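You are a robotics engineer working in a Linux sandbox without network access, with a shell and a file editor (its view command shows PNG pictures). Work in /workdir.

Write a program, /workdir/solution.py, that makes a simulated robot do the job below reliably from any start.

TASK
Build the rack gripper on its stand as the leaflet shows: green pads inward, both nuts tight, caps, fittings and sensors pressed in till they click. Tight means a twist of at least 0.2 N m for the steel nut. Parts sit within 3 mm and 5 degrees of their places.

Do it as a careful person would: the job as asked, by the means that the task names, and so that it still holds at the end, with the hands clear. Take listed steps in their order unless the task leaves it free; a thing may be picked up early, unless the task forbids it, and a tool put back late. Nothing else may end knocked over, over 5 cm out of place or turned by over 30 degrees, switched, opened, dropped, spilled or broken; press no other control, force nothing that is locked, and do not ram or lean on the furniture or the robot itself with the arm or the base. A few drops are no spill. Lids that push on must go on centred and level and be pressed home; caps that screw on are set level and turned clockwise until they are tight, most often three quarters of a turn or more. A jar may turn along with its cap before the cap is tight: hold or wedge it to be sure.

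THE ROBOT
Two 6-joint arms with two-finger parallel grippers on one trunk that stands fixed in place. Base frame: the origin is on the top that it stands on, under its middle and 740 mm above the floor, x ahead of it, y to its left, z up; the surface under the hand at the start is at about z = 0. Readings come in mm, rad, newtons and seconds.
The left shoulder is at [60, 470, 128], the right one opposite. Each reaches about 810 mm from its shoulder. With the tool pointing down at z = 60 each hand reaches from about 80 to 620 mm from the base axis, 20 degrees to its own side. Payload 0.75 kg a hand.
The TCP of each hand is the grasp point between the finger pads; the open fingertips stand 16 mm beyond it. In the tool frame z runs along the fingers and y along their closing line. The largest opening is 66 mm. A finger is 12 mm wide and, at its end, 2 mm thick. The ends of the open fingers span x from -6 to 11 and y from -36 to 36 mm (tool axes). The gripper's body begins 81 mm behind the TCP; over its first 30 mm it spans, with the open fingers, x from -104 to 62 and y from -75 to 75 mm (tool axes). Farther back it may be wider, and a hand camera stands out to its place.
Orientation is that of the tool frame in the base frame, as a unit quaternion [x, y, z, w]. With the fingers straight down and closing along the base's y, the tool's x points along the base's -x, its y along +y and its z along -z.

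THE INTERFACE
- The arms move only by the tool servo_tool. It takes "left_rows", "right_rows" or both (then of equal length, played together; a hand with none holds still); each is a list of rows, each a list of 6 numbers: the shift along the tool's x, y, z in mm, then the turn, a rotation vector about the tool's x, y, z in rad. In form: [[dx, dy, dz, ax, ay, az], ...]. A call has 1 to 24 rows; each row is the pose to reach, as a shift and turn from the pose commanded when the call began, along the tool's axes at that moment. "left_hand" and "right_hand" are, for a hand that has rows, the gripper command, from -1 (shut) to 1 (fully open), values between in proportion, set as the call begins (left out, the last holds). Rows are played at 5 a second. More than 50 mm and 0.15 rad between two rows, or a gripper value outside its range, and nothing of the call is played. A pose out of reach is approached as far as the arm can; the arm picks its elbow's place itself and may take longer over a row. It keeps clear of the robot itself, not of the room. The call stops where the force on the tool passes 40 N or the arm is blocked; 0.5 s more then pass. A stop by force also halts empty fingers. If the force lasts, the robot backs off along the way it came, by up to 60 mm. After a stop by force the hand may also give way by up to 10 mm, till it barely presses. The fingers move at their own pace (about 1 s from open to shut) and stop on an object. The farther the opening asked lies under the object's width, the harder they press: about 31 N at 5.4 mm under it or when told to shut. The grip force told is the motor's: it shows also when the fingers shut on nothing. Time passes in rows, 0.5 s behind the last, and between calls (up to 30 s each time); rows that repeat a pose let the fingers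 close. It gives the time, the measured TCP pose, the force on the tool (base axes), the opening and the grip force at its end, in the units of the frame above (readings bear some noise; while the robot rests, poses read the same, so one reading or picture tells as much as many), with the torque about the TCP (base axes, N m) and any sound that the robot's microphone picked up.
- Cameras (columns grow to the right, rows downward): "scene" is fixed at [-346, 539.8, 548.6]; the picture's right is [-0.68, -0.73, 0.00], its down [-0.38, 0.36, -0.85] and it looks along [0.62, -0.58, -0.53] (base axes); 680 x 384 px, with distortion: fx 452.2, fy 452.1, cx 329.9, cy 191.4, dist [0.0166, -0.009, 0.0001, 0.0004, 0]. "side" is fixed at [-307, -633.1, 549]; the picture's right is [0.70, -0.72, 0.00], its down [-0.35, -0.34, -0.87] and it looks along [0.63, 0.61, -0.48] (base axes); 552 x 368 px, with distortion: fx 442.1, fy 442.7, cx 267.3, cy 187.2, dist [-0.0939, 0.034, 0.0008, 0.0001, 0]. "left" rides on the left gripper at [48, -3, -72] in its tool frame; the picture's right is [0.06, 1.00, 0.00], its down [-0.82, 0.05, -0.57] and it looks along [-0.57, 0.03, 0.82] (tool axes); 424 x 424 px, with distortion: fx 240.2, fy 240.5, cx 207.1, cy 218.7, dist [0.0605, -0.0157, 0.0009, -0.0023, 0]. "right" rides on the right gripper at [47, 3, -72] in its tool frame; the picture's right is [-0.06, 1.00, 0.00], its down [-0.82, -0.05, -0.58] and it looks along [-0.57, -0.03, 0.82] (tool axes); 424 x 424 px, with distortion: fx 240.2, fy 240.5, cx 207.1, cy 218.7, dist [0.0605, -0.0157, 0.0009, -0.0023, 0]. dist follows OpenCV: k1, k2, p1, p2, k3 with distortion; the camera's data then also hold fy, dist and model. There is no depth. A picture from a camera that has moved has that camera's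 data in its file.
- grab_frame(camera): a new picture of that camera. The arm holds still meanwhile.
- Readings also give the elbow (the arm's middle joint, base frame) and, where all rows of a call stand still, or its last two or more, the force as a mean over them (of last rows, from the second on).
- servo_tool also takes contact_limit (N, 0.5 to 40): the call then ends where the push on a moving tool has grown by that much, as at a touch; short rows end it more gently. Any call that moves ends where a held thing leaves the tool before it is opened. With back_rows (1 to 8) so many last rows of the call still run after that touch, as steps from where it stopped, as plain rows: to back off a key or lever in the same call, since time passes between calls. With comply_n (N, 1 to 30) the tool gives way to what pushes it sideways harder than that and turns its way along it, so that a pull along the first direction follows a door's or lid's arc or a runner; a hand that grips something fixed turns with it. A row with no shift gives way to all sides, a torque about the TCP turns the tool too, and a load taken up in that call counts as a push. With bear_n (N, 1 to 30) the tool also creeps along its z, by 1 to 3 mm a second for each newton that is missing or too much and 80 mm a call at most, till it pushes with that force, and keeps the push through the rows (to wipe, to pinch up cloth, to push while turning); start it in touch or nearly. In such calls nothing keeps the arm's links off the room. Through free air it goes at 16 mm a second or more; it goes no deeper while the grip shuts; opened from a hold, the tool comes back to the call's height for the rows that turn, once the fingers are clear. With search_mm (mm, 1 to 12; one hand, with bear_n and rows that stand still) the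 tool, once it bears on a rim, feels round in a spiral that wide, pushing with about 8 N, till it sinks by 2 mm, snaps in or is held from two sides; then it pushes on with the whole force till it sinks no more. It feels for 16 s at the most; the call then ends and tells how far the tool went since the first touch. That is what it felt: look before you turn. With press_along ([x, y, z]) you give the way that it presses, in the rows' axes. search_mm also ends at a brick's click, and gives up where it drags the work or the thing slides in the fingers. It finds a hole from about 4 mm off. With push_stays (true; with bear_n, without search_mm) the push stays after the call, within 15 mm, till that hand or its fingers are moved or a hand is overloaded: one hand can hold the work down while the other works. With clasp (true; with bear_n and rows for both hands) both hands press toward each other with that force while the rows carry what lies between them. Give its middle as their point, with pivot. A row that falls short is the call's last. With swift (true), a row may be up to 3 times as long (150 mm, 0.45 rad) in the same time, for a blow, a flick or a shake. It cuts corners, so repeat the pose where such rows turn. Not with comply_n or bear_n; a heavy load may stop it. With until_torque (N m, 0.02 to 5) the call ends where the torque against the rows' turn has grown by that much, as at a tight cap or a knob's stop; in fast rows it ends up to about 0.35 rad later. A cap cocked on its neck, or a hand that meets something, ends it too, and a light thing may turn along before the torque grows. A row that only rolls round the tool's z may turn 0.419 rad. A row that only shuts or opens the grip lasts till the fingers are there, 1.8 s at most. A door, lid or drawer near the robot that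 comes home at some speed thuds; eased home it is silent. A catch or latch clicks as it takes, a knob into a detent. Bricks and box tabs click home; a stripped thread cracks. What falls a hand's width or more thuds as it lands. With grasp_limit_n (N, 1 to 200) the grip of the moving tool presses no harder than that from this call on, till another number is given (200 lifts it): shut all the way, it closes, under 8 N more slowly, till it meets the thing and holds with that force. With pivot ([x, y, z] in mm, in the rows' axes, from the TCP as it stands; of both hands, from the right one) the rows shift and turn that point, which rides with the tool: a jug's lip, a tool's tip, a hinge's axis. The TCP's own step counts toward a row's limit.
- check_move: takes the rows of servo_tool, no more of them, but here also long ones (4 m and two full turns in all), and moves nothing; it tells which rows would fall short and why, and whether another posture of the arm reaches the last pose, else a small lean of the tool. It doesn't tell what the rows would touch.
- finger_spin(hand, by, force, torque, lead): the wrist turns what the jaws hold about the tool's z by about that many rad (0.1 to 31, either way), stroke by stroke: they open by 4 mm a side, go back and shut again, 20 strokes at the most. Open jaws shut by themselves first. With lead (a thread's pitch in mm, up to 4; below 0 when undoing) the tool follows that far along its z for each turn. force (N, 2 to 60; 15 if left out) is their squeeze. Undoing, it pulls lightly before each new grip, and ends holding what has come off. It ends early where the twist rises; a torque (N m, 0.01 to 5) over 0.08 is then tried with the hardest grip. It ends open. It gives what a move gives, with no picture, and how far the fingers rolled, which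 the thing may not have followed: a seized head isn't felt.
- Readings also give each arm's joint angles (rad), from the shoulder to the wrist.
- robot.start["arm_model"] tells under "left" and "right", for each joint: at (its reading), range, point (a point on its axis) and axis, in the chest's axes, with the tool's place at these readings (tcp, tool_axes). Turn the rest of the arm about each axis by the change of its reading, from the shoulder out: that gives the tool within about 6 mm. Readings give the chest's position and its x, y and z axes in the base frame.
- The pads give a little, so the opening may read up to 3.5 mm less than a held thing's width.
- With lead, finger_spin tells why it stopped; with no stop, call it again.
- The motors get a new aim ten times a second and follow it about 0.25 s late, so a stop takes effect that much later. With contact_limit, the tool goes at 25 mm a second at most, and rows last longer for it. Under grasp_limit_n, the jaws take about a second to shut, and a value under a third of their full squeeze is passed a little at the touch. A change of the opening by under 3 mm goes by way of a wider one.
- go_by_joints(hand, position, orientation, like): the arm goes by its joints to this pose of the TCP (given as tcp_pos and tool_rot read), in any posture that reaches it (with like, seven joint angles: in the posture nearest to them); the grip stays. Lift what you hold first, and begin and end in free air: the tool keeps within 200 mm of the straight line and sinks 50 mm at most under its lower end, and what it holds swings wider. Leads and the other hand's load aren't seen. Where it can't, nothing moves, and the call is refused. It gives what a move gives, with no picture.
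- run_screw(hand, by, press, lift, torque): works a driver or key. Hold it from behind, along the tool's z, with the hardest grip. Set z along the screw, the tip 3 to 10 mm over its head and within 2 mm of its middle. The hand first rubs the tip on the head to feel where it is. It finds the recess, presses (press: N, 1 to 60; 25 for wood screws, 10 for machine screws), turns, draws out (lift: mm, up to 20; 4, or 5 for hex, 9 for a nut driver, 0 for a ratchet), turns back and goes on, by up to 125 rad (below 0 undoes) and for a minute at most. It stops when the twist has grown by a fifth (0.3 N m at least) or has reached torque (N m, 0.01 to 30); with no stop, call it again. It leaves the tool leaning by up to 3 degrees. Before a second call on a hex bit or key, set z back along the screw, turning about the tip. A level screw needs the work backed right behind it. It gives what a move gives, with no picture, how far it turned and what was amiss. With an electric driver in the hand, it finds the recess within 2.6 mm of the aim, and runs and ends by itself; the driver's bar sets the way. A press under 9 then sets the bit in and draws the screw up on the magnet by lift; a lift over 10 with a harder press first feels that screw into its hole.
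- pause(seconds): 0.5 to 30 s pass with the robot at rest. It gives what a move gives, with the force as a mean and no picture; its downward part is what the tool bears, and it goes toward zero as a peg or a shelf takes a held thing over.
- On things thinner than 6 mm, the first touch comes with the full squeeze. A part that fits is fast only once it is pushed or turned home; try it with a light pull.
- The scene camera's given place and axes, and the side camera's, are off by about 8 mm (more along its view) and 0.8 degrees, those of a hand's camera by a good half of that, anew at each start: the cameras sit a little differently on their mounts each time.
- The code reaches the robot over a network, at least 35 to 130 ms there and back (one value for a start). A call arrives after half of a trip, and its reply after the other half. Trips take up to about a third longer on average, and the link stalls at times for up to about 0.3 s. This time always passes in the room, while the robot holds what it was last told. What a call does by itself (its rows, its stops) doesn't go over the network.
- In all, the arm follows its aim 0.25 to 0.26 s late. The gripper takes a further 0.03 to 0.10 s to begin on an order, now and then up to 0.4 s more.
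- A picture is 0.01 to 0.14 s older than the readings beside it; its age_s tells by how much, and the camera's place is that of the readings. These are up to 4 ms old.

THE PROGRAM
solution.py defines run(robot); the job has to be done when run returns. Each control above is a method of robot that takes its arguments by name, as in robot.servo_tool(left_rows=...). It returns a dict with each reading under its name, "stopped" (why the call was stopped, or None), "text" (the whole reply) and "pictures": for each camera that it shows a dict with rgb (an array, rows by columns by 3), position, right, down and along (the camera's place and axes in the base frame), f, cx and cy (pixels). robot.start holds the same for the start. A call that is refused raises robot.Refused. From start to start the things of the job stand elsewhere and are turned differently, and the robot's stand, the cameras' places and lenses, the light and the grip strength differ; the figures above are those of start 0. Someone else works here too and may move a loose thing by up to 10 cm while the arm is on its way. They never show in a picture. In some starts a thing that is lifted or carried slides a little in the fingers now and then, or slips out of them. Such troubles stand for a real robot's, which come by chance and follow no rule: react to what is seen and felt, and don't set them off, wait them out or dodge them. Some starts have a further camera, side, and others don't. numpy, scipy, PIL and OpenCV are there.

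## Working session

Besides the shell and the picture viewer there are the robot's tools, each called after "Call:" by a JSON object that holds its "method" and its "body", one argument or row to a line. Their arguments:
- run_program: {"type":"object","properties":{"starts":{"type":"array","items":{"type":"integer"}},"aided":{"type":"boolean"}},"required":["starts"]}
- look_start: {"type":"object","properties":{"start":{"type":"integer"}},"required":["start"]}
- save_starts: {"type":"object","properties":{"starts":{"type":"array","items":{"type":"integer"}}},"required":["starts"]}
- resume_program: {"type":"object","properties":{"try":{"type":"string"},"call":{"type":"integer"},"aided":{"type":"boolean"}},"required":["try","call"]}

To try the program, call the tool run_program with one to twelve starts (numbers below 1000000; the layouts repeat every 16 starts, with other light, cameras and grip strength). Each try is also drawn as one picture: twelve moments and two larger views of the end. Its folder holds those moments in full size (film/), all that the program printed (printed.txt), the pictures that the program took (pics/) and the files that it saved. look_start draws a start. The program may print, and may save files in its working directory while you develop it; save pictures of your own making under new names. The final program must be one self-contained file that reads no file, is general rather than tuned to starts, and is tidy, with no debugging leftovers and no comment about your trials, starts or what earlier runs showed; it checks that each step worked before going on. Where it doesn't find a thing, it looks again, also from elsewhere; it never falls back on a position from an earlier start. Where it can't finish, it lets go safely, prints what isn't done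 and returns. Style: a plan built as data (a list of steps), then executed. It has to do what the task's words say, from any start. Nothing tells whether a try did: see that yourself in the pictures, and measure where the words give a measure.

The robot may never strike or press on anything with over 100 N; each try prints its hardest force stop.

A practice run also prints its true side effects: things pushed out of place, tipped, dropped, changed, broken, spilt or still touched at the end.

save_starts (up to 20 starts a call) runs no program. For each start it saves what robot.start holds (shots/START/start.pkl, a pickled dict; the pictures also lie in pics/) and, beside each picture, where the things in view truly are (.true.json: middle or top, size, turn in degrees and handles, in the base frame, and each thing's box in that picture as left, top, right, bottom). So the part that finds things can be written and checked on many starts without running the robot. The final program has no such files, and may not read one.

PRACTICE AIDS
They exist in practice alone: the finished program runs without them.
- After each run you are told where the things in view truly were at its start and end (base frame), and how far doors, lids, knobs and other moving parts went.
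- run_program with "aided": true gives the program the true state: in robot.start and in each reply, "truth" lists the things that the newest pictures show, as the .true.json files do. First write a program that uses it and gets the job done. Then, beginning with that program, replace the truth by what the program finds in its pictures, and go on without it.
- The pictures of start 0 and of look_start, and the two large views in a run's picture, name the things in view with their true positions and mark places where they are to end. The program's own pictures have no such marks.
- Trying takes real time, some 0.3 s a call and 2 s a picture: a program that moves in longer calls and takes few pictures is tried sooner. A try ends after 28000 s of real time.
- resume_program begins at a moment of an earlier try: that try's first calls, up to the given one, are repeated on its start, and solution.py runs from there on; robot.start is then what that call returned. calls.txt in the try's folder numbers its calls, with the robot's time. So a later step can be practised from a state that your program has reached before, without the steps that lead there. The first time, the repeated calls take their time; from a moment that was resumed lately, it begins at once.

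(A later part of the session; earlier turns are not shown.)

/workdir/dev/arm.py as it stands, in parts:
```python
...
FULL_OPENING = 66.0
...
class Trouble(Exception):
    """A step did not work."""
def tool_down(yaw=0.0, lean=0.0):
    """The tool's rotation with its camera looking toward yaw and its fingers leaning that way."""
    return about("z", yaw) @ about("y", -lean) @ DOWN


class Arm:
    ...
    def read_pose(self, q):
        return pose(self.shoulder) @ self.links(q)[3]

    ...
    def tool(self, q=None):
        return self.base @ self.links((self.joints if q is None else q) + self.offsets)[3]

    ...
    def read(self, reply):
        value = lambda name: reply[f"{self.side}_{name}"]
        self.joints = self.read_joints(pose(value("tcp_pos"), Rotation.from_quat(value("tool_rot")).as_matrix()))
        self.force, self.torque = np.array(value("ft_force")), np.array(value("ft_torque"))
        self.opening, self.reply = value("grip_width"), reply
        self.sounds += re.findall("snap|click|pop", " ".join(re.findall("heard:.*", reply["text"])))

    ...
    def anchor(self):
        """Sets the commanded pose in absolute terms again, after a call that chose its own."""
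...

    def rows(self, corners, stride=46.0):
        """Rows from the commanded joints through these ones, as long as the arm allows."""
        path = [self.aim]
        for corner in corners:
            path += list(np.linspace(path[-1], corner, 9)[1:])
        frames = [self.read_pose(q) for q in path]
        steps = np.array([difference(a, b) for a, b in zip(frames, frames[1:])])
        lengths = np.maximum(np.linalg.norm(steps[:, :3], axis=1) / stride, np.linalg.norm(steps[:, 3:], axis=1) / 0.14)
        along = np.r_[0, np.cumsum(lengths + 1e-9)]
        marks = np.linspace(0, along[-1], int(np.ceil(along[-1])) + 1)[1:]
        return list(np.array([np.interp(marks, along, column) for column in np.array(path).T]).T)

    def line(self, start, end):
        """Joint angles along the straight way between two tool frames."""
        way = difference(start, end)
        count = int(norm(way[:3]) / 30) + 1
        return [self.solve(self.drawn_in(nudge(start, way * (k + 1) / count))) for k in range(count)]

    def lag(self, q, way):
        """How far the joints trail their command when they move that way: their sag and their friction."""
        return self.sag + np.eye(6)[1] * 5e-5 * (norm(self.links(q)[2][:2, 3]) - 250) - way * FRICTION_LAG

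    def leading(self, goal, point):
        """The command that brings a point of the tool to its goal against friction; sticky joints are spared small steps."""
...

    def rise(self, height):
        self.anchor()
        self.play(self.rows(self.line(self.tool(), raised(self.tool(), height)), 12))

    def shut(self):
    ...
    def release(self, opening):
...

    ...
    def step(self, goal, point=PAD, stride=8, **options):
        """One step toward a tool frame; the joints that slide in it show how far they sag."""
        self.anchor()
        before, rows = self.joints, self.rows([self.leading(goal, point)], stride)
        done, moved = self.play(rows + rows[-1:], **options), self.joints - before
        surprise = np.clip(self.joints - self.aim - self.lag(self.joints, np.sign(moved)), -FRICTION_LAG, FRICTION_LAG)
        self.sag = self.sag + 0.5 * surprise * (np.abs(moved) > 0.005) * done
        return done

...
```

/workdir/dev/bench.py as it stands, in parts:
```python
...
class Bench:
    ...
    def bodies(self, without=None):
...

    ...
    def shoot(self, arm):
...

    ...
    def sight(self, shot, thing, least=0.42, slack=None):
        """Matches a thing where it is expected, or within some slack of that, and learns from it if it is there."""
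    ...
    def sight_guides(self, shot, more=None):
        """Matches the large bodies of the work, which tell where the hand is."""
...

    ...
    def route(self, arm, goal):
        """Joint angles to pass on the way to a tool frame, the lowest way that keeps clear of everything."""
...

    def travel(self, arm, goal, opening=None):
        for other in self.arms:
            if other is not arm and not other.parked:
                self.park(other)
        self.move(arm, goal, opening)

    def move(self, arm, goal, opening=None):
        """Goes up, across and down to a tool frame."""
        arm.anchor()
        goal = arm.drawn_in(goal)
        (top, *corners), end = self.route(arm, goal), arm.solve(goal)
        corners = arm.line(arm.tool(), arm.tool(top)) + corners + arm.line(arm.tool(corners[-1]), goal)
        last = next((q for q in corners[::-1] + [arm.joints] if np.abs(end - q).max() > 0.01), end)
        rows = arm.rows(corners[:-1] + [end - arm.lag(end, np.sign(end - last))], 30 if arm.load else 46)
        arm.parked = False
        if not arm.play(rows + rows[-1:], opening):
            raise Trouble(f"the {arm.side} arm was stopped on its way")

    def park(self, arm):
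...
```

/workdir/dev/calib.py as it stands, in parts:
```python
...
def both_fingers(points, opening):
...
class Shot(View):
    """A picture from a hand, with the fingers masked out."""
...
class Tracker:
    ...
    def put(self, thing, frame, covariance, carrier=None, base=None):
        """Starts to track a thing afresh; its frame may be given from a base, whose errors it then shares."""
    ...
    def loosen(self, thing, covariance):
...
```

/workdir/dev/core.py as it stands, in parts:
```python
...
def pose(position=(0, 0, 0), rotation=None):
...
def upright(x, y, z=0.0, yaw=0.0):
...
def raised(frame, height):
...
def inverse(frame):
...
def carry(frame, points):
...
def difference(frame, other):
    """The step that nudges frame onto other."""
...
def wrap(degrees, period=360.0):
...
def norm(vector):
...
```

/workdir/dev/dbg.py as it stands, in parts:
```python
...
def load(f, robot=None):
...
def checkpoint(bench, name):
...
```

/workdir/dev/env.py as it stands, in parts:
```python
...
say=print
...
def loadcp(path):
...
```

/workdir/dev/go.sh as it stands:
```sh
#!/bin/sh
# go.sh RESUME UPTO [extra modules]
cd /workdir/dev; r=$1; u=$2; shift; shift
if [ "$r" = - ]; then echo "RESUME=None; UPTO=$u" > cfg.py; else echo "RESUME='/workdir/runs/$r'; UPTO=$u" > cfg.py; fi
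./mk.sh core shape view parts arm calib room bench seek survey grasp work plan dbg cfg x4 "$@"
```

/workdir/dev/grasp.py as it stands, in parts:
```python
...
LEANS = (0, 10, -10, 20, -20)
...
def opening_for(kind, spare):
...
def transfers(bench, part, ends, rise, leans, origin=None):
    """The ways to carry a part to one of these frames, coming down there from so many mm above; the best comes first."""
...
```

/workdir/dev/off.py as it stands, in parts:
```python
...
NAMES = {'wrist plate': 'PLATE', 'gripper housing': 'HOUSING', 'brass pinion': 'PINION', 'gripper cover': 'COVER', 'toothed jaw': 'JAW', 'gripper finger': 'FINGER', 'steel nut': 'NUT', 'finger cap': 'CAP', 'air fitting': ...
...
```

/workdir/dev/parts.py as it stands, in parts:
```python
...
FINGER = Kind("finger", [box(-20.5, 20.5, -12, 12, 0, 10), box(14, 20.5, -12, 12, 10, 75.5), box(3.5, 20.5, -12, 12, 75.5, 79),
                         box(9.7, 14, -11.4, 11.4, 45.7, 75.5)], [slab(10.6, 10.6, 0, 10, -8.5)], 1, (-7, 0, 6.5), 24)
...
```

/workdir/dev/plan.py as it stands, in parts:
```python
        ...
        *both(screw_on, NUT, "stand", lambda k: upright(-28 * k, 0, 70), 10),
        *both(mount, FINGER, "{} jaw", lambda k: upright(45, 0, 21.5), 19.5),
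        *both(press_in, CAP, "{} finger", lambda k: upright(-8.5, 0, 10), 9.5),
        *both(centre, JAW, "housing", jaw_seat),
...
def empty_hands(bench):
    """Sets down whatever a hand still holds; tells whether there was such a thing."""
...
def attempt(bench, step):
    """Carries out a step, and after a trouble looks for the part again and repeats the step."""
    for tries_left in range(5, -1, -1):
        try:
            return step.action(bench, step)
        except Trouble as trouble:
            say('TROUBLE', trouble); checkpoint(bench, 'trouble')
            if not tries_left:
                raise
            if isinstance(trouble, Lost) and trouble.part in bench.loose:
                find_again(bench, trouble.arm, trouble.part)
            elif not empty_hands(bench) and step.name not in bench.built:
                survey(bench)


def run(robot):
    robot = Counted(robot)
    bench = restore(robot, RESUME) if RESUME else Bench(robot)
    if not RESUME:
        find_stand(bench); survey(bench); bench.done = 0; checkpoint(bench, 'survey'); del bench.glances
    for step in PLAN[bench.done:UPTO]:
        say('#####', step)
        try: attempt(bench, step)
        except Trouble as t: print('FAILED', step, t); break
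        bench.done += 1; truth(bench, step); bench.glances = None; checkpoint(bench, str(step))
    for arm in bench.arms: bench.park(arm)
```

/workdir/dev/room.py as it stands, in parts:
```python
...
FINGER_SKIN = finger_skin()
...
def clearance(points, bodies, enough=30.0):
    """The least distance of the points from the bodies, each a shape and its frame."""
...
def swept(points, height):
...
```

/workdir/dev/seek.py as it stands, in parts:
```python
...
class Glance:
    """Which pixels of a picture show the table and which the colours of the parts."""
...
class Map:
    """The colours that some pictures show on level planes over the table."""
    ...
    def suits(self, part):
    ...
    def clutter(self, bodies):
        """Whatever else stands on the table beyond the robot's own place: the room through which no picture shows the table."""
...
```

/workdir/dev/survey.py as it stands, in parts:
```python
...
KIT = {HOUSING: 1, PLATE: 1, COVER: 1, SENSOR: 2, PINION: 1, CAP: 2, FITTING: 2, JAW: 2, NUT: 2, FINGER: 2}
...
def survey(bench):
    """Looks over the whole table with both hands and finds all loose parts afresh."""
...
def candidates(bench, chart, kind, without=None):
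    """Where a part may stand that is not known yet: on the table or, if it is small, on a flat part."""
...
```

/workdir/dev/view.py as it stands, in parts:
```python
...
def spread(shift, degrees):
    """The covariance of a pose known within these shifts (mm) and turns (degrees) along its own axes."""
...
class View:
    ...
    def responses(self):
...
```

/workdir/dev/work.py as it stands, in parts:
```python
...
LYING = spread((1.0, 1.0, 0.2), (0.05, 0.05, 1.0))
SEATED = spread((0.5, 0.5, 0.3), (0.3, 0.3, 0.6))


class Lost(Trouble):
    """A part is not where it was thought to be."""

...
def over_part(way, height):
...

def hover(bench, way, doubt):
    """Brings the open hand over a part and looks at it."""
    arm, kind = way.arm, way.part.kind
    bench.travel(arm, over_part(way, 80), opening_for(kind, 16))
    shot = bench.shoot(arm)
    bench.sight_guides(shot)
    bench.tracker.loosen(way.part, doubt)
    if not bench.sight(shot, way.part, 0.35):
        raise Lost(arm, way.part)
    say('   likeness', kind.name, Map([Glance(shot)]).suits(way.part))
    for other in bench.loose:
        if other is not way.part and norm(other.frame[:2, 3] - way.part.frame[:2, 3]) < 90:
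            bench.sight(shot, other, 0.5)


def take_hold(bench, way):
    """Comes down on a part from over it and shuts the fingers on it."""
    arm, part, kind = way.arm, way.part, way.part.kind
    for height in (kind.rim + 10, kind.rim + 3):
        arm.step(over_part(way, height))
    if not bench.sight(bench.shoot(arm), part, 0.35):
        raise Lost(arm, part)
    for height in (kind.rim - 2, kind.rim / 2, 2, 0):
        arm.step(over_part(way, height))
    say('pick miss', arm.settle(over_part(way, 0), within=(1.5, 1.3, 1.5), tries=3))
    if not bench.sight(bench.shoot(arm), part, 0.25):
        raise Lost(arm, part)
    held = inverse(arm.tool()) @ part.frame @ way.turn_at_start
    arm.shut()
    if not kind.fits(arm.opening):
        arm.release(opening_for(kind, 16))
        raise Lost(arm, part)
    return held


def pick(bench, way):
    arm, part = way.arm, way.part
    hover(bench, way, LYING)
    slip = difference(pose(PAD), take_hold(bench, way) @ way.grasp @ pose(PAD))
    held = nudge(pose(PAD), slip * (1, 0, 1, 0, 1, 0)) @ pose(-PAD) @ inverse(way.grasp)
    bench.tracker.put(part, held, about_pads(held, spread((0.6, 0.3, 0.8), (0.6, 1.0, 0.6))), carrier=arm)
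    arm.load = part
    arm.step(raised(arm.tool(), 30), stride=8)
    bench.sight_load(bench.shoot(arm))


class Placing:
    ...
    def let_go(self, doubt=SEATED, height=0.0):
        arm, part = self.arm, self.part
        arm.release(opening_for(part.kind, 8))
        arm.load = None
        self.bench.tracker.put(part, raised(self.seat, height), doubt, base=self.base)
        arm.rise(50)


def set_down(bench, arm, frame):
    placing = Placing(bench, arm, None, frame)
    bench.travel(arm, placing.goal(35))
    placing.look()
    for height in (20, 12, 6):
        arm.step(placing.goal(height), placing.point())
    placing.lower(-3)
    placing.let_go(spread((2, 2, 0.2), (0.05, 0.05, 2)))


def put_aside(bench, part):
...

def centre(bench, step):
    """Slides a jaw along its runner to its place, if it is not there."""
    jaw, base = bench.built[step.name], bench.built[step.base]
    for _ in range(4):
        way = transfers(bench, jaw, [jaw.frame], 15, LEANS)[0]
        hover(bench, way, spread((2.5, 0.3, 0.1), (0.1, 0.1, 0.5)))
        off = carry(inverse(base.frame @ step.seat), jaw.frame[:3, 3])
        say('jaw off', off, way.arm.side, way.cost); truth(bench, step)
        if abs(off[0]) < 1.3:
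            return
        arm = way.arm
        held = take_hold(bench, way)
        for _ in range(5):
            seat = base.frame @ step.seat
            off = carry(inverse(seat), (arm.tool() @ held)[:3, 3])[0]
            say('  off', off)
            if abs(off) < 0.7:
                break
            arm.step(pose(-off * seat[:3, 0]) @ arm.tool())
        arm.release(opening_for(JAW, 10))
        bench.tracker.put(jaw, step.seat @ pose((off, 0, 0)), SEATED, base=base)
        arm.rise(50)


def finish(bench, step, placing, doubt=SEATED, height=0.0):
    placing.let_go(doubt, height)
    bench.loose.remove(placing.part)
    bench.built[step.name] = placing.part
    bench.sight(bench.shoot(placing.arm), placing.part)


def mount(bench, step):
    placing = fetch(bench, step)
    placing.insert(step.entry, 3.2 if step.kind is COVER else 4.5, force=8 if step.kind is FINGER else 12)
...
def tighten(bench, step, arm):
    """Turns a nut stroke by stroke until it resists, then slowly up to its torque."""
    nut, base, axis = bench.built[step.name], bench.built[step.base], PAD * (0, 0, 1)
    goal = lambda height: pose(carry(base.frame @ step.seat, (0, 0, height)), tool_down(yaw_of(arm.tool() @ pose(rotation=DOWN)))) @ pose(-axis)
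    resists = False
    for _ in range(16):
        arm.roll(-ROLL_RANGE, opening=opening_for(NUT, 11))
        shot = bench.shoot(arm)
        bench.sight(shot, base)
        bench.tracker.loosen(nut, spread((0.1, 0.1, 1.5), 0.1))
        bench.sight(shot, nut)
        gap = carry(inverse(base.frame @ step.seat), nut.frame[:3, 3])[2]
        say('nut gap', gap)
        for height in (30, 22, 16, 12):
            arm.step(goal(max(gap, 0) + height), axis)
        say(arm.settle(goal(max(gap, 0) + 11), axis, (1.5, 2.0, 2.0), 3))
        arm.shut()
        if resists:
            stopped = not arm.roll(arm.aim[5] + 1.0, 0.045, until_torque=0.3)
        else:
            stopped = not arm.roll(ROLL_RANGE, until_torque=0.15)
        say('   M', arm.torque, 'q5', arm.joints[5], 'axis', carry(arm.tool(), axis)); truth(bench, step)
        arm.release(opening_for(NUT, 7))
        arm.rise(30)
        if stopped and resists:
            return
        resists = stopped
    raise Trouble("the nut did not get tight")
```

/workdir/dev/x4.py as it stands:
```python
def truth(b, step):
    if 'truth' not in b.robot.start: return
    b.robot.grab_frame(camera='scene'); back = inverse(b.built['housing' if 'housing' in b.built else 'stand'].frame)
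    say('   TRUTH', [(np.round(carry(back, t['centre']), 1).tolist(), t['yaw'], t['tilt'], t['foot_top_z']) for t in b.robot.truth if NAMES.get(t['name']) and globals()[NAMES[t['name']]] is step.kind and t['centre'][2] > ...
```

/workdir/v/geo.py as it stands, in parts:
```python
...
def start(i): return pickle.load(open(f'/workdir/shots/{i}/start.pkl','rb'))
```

```bash
cd /workdir/dev; python3 - <<'E'
s=open('arm.py').read()
s=s.replace('''    def rows(self, corners, stride=46.0):
        """Rows from the commanded joints through these ones, as long as the arm allows."""
        path = [self.aim]
        for corner in corners:''','''    def rows(self, corners, stride):
        """Rows from the first of these joint angles through the others, each at most a stride long."""
        path = corners[:1]
        for corner in corners[1:]:''')
s=s.replace("self.rows([self.leading(goal, point)], stride)","self.rows([self.aim, self.leading(goal, point)], stride)")
s=s.replace('''    def rise(self, height):
        self.anchor()
        self.play(self.rows(self.line(self.tool(), raised(self.tool(), height)), 12))
''','''    def follow(self, legs, opening=None):
        """Goes along legs, each some joint angles and a stride, with the command leading by the friction; halts between them."""
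        here, rows = self.joints, [self.aim]
        for corners, stride in legs:
            aims = rows[-1:]
            for there in corners:
                way = np.clip((there - here) / 0.01, -0.85, 0.85)
                aims += [here - self.lag(here, way), there - self.lag(there, way)]
                here = there
            rows += self.rows(aims, stride) + aims[-1:]
        return self.play(rows[1:], opening)

    def rise(self, height):
        self.anchor()
        self.follow([(self.line(self.tool(), raised(self.tool(), height)), 12)])
''')
open('arm.py','w').write(s)

s=open('bench.py').read()
a=s.index("        (top, *corners), end = self.route"); b=s.index("            raise Trouble(f\"the {arm.side} arm was stopped")
s=s[:a]+'''        top, *across = self.route(arm, goal)
        legs = [(arm.line(arm.tool(), arm.tool(top)), 30), (across, 30 if arm.load else 46), (arm.line(arm.tool(across[-1]), goal), 30)]
        arm.parked = False
        if not arm.follow(legs, opening):
'''+s[b:]
s=s.replace('''    def travel(''','''    def room_to_open(self, arm, part):
        """The widest opening with which the hand can let go of a part and rise."""
        for spare in (30, 22, 14):
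            opening = min(part.kind.width + spare, FULL_OPENING)
            fingers = carry(arm.tool(), np.concatenate(both_fingers(FINGER_SKIN, opening)))
            if clearance(swept(fingers + (0, 0, 2), 40), self.bodies(part), 4) > 3.5:
                return opening
        return part.kind.width + 8

    def travel(''')
open('bench.py','w').write(s)

s=open('arm.py').read()
s=s.replace('''        count = int(norm(way[:3]) / 30) + 1
''','''        count = int(norm(way[:3]) / 20) + 1
''')
open('arm.py','w').write(s)

s=open('work.py').read()
s=s.replace('''        arm.release(opening_for(part.kind, 8))
        arm.load = None
        self.bench.tracker.put(part, raised(self.seat, height), doubt, base=self.base)
        arm.rise(50)
''','''        arm.release(self.bench.room_to_open(arm, part))
        arm.load = None
        self.bench.tracker.put(part, raised(self.seat, height), doubt, base=self.base)
        arm.rise(max(part.kind.height + 15, 50))
''')
s=s.replace('''def hover(bench, way, doubt):
    """Brings the open hand over a part and looks at it."""
    arm, kind = way.arm, way.part.kind
    bench.travel(arm, over_part(way, 80), opening_for(kind, 16))
    shot = bench.shoot(arm)
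    bench.sight_guides(shot)
    bench.tracker.loosen(way.part, doubt)
    if not bench.sight(shot, way.part, 0.35):
        raise Lost(arm, way.part)
    say('   likeness', kind.name, Map([Glance(shot)]).suits(way.part))
''','''def hover(bench, way, witness, doubt):
    """Brings the open hand over a part and looks at a witness of its place: the part itself, or one fixed on it."""
    arm = way.arm
    bench.travel(arm, over_part(way, 80), opening_for(way.part.kind, 16))
    shot = bench.shoot(arm)
    bench.sight_guides(shot)
    bench.tracker.loosen(witness, doubt)
    if not bench.sight(shot, witness, 0.35):
        raise Lost(arm, witness)
    if witness in bench.loose: say('   likeness', witness.kind.name, Map([Glance(shot)]).suits(witness))
''')
s=s.replace("def take_hold(bench, way):","def take_hold(bench, way, witness):").replace("if not bench.sight(bench.shoot(arm), part, 0.35):","if not bench.sight(bench.shoot(arm), witness, 0.35):").replace("if not bench.sight(bench.shoot(arm), part, 0.25):","if not bench.sight(bench.shoot(arm), witness, 0.25):")
s=s.replace("hover(bench, way, LYING)","hover(bench, way, part, LYING)").replace("take_hold(bench, way) @","take_hold(bench, way, part) @")
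a=s.index('def centre'); b=s.index('def finish')
s=s[:a]+'''def centre(bench, step):
    """Slides a jaw along its runner to its place, if it is not there."""
    jaw, base = bench.built[step.name], bench.built[step.base]
    finger, cap = (bench.built.get(step.name.replace("jaw", name)) for name in ("finger", "cap"))
    for _ in range(5):
        way = min(transfers(bench, jaw, [jaw.frame], 15, LEANS), key=lambda way: way.cost, default=None)
        if way is None:
            break
        hover(bench, way, finger or jaw, spread((2.5, 0.3, 0.1), (0.1, 0.1, 0.5)))
        if finger:
            bench.tracker.put(jaw, inverse(FINGER_SEAT), RIGID, base=finger)
            bench.tracker.put(cap, CAP_SEAT, RIGID, base=finger)
        arm, off = way.arm, carry(inverse(base.frame @ step.seat), jaw.frame[:3, 3])[0]
        say('jaw off', off, way.arm.side, way.cost); truth(bench, step)
        if abs(off) < 1.4:
            return
        held = take_hold(bench, way, finger or jaw)
        for _ in range(5):
            seat = base.frame @ step.seat
            off = carry(inverse(seat), (arm.tool() @ held)[:3, 3])[0]
            say('  off', off)
            if abs(off) < 0.7:
                break
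            arm.step(pose(-off * seat[:3, 0]) @ arm.tool())
        arm.release(bench.room_to_open(arm, jaw))
        bench.tracker.put(jaw, step.seat @ pose((off, 0, 0)), SEATED, base=base)
        if finger:
            bench.tracker.put(finger, FINGER_SEAT, RIGID, base=jaw)
        arm.rise(80)
    raise Trouble(f"the {step.name} did not slide to its place")


'''+s[b:]
s=s.replace('''SEATED = spread((0.5, 0.5, 0.3), (0.3, 0.3, 0.6))
''','''SEATED = spread((0.5, 0.5, 0.3), (0.3, 0.3, 0.6))
RIGID = spread(0.2, 0.3)
FINGER_SEAT = upright(45, 0, 21.5)
CAP_SEAT = upright(-8.5, 0, 10)
''')
s=s.replace('''    placing.let_go(spread((2, 2, 0.2), (0.05, 0.05, 2)))
''','''    placing.let_go(spread((2, 2, 0.2), (0.05, 0.05, 2)))
    say('   set down'); bench.sight(bench.shoot(arm), placing.part); truth(bench, placing.part, True)
''')
s=s.replace('''    bench.sight(bench.shoot(placing.arm), placing.part)
''','''    say('   check'); shot = bench.shoot(placing.arm)
    bench.sight_guides(shot)
    bench.sight(shot, placing.part, slack=spread((2, 2, 3), (3, 3, 3)))
    say('   CHECK', difference(placing.base.frame @ placing.seat, placing.part.frame) * (1, 1, 1, 57, 57, 57))
''')
s=s.replace("arm.joints[5], 'axis', carry(arm.tool(), axis)); truth(bench, step)","arm.joints[5], 'axis', carry(arm.tool(), axis))")
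open('work.py','w').write(s)

s=open('plan.py').read()
s=s.replace("lambda k: upright(45, 0, 21.5)","lambda k: FINGER_SEAT").replace("lambda k: upright(-8.5, 0, 10)","lambda k: CAP_SEAT")
s=s.replace('''    for tries_left in range(5, -1, -1):''','''    surveys = 0
    for tries_left in range(4, -1, -1):''').replace('''            if not tries_left:
''','''            if not tries_left or surveys:
''').replace('''                survey(bench)


def run''','''                survey(bench); surveys += 1


def run''')
s=s.replace("say('TROUBLE', trouble); checkpoint(bench, 'trouble')","say('TROUBLE', trouble); truth(bench, step, True); bench.glances = None; checkpoint(bench, 'trouble')")
s=s.replace("except Trouble as t: print('FAILED', step, t); break","except Trouble as t:\n            print('FAILED', step, t); empty_hands(bench)\n            if step.action not in (press_in, centre): break")
open('plan.py','w').write(s)
open('x4.py','w').write('''def truth(b, step, everywhere=False):
    if 'truth' not in b.robot.start: return
    b.robot.grab_frame(camera='scene'); T = b.robot.truth; origin = b.built['stand'].frame @ upright(0, 0, 0, 180)
    for t in T:
        if t['name'] in ('wrist plate', 'gripper housing') and t['centre'][2] > 36 and not t['tilt']: origin = upright(*t['centre'][:2], 0, -90 + wrap(t['yaw'] + 90, 180))
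    back = np.eye(4) if everywhere else inverse(origin)
    say('   TRUTH', [(np.round(carry(back, t['centre']), 1).tolist(), t['yaw'], t['tilt']) for t in T if NAMES.get(t['name']) and globals()[NAMES[t['name']]] is step.kind and (everywhere or t['centre'][2] > 36 + 8 * (step.kind is FINGER))])
''')
E
grep -n "\.rows(" *.py | grep -v "^t\|^x3\|^id2"; ./go.sh - 30; cat > fake.py <<'E'
# kinematic dry run of the motion code against a checkpoint: catches plain coding errors
exec(open('/workdir/dev/off.py').read())
b=loadcp('026_start109/cp_1025.pkl')
class R:
    Refused=KeyError
    def __getattr__(s,n): return lambda **k: None
for a in b.arms:
    def play(rows,opening=None,a=a,**o):
        for k in range(0,len(rows),24):
            F=[a.read_pose(q) for q in [a.aim]+list(rows[k:k+24])]; d=np.array([difference(x,y) for x,y in zip(F,F[1:])])
            print('  rows',len(d),np.linalg.norm(d[:,:3],axis=1).max().round(1),np.linalg.norm(d[:,3:],axis=1).max().round(3)); a.aim=rows[k:k+24][-1]
        a.joints=a.aim.copy(); return True
    a.play=play; a.adrift=False
a=b.arms[1]; print(b.room_to_open(a,b.built['right cap'])); a.rise(50); b.move(a,pose((400,-300,100),tool_down(30))); b.park(a); b.park(a)
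E
python3 fake.py
```

```text
arm.py:172:            rows += self.rows(aims, stride) + aims[-1:]
arm.py:201:        before, rows = self.joints, self.rows([self.aim, self.leading(goal, point)], stride)
1742 /workdir/solution.py
46
  rows 7 11.4 0.02
  rows 24 29.7 0.134
  rows 16 38.4 0.053
  rows 6 7.5 0.037
```

```bash
cd /workdir/dev; cat > mem.py <<'E'
import resource
rss=lambda: resource.getrusage(resource.RUSAGE_SELF).ru_maxrss//1024
exec(open('/workdir/dev/off.py').read()); print('base',rss())
b=loadcp('025_start109/cp_106.pkl'); print('cp',rss())
st=pickle.load(open('/workdir/shots/0/start.pkl','rb'))
for k in range(3): s=Shot(b.arms[0],st['pictures']['left']); s.responses(); g=Glance(s)
print('shots',rss()); m=Map(b.glances); b.loose=[]
for k in KIT: candidates(b,m,k)
print('seek',rss()); m.clutter(b.bodies()); print('hull',rss())
E
python3 mem.py
```

```text
base 105
cp 141
shots 229
seek 243
hull 243
```

```bash
cd /workdir/dev; python3 -m pyflakes ../solution.py 2>&1 | head -5; cat > lint.py <<'E'
import ast,builtins,sys,symtable
src=open('/workdir/solution.py').read(); top=symtable.symtable(src,'s','exec'); G={s.get_name() for s in top.get_symbols() if s.is_assigned() or s.is_imported() or s.is_namespace()}
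def walk(t):
    for s in t.get_symbols():
        if s.is_global() and s.is_referenced() and s.get_name() not in G and not hasattr(builtins,s.get_name()): print('undefined',s.get_name(),'in',t.get_name())
    for c in t.get_children(): walk(c)
walk(top)
import re
defs=set(re.findall(r'def (\w+)',src))
for d in sorted(defs|{g for g in G if g.isupper()}):
    if len(re.findall(r'\b'+d+r'\b',src))<2: print('unused',d)
E
python3 lint.py; grep -n "def truth" -A3 ../solution.py | head -5
```

```text
python3.13: No module named pyflakes
unused __getattr__
unused __str__
unused persistent_id
unused persistent_load
unused run
1736:def truth(b, step, everywhere=False):
1737-    if 'truth' not in b.robot.start: return
1738-    b.robot.grab_frame(camera='scene'); T = b.robot.truth; origin = b.built['stand'].frame @ upright(0, 0, 0, 180)
1739-    for t in T:
```

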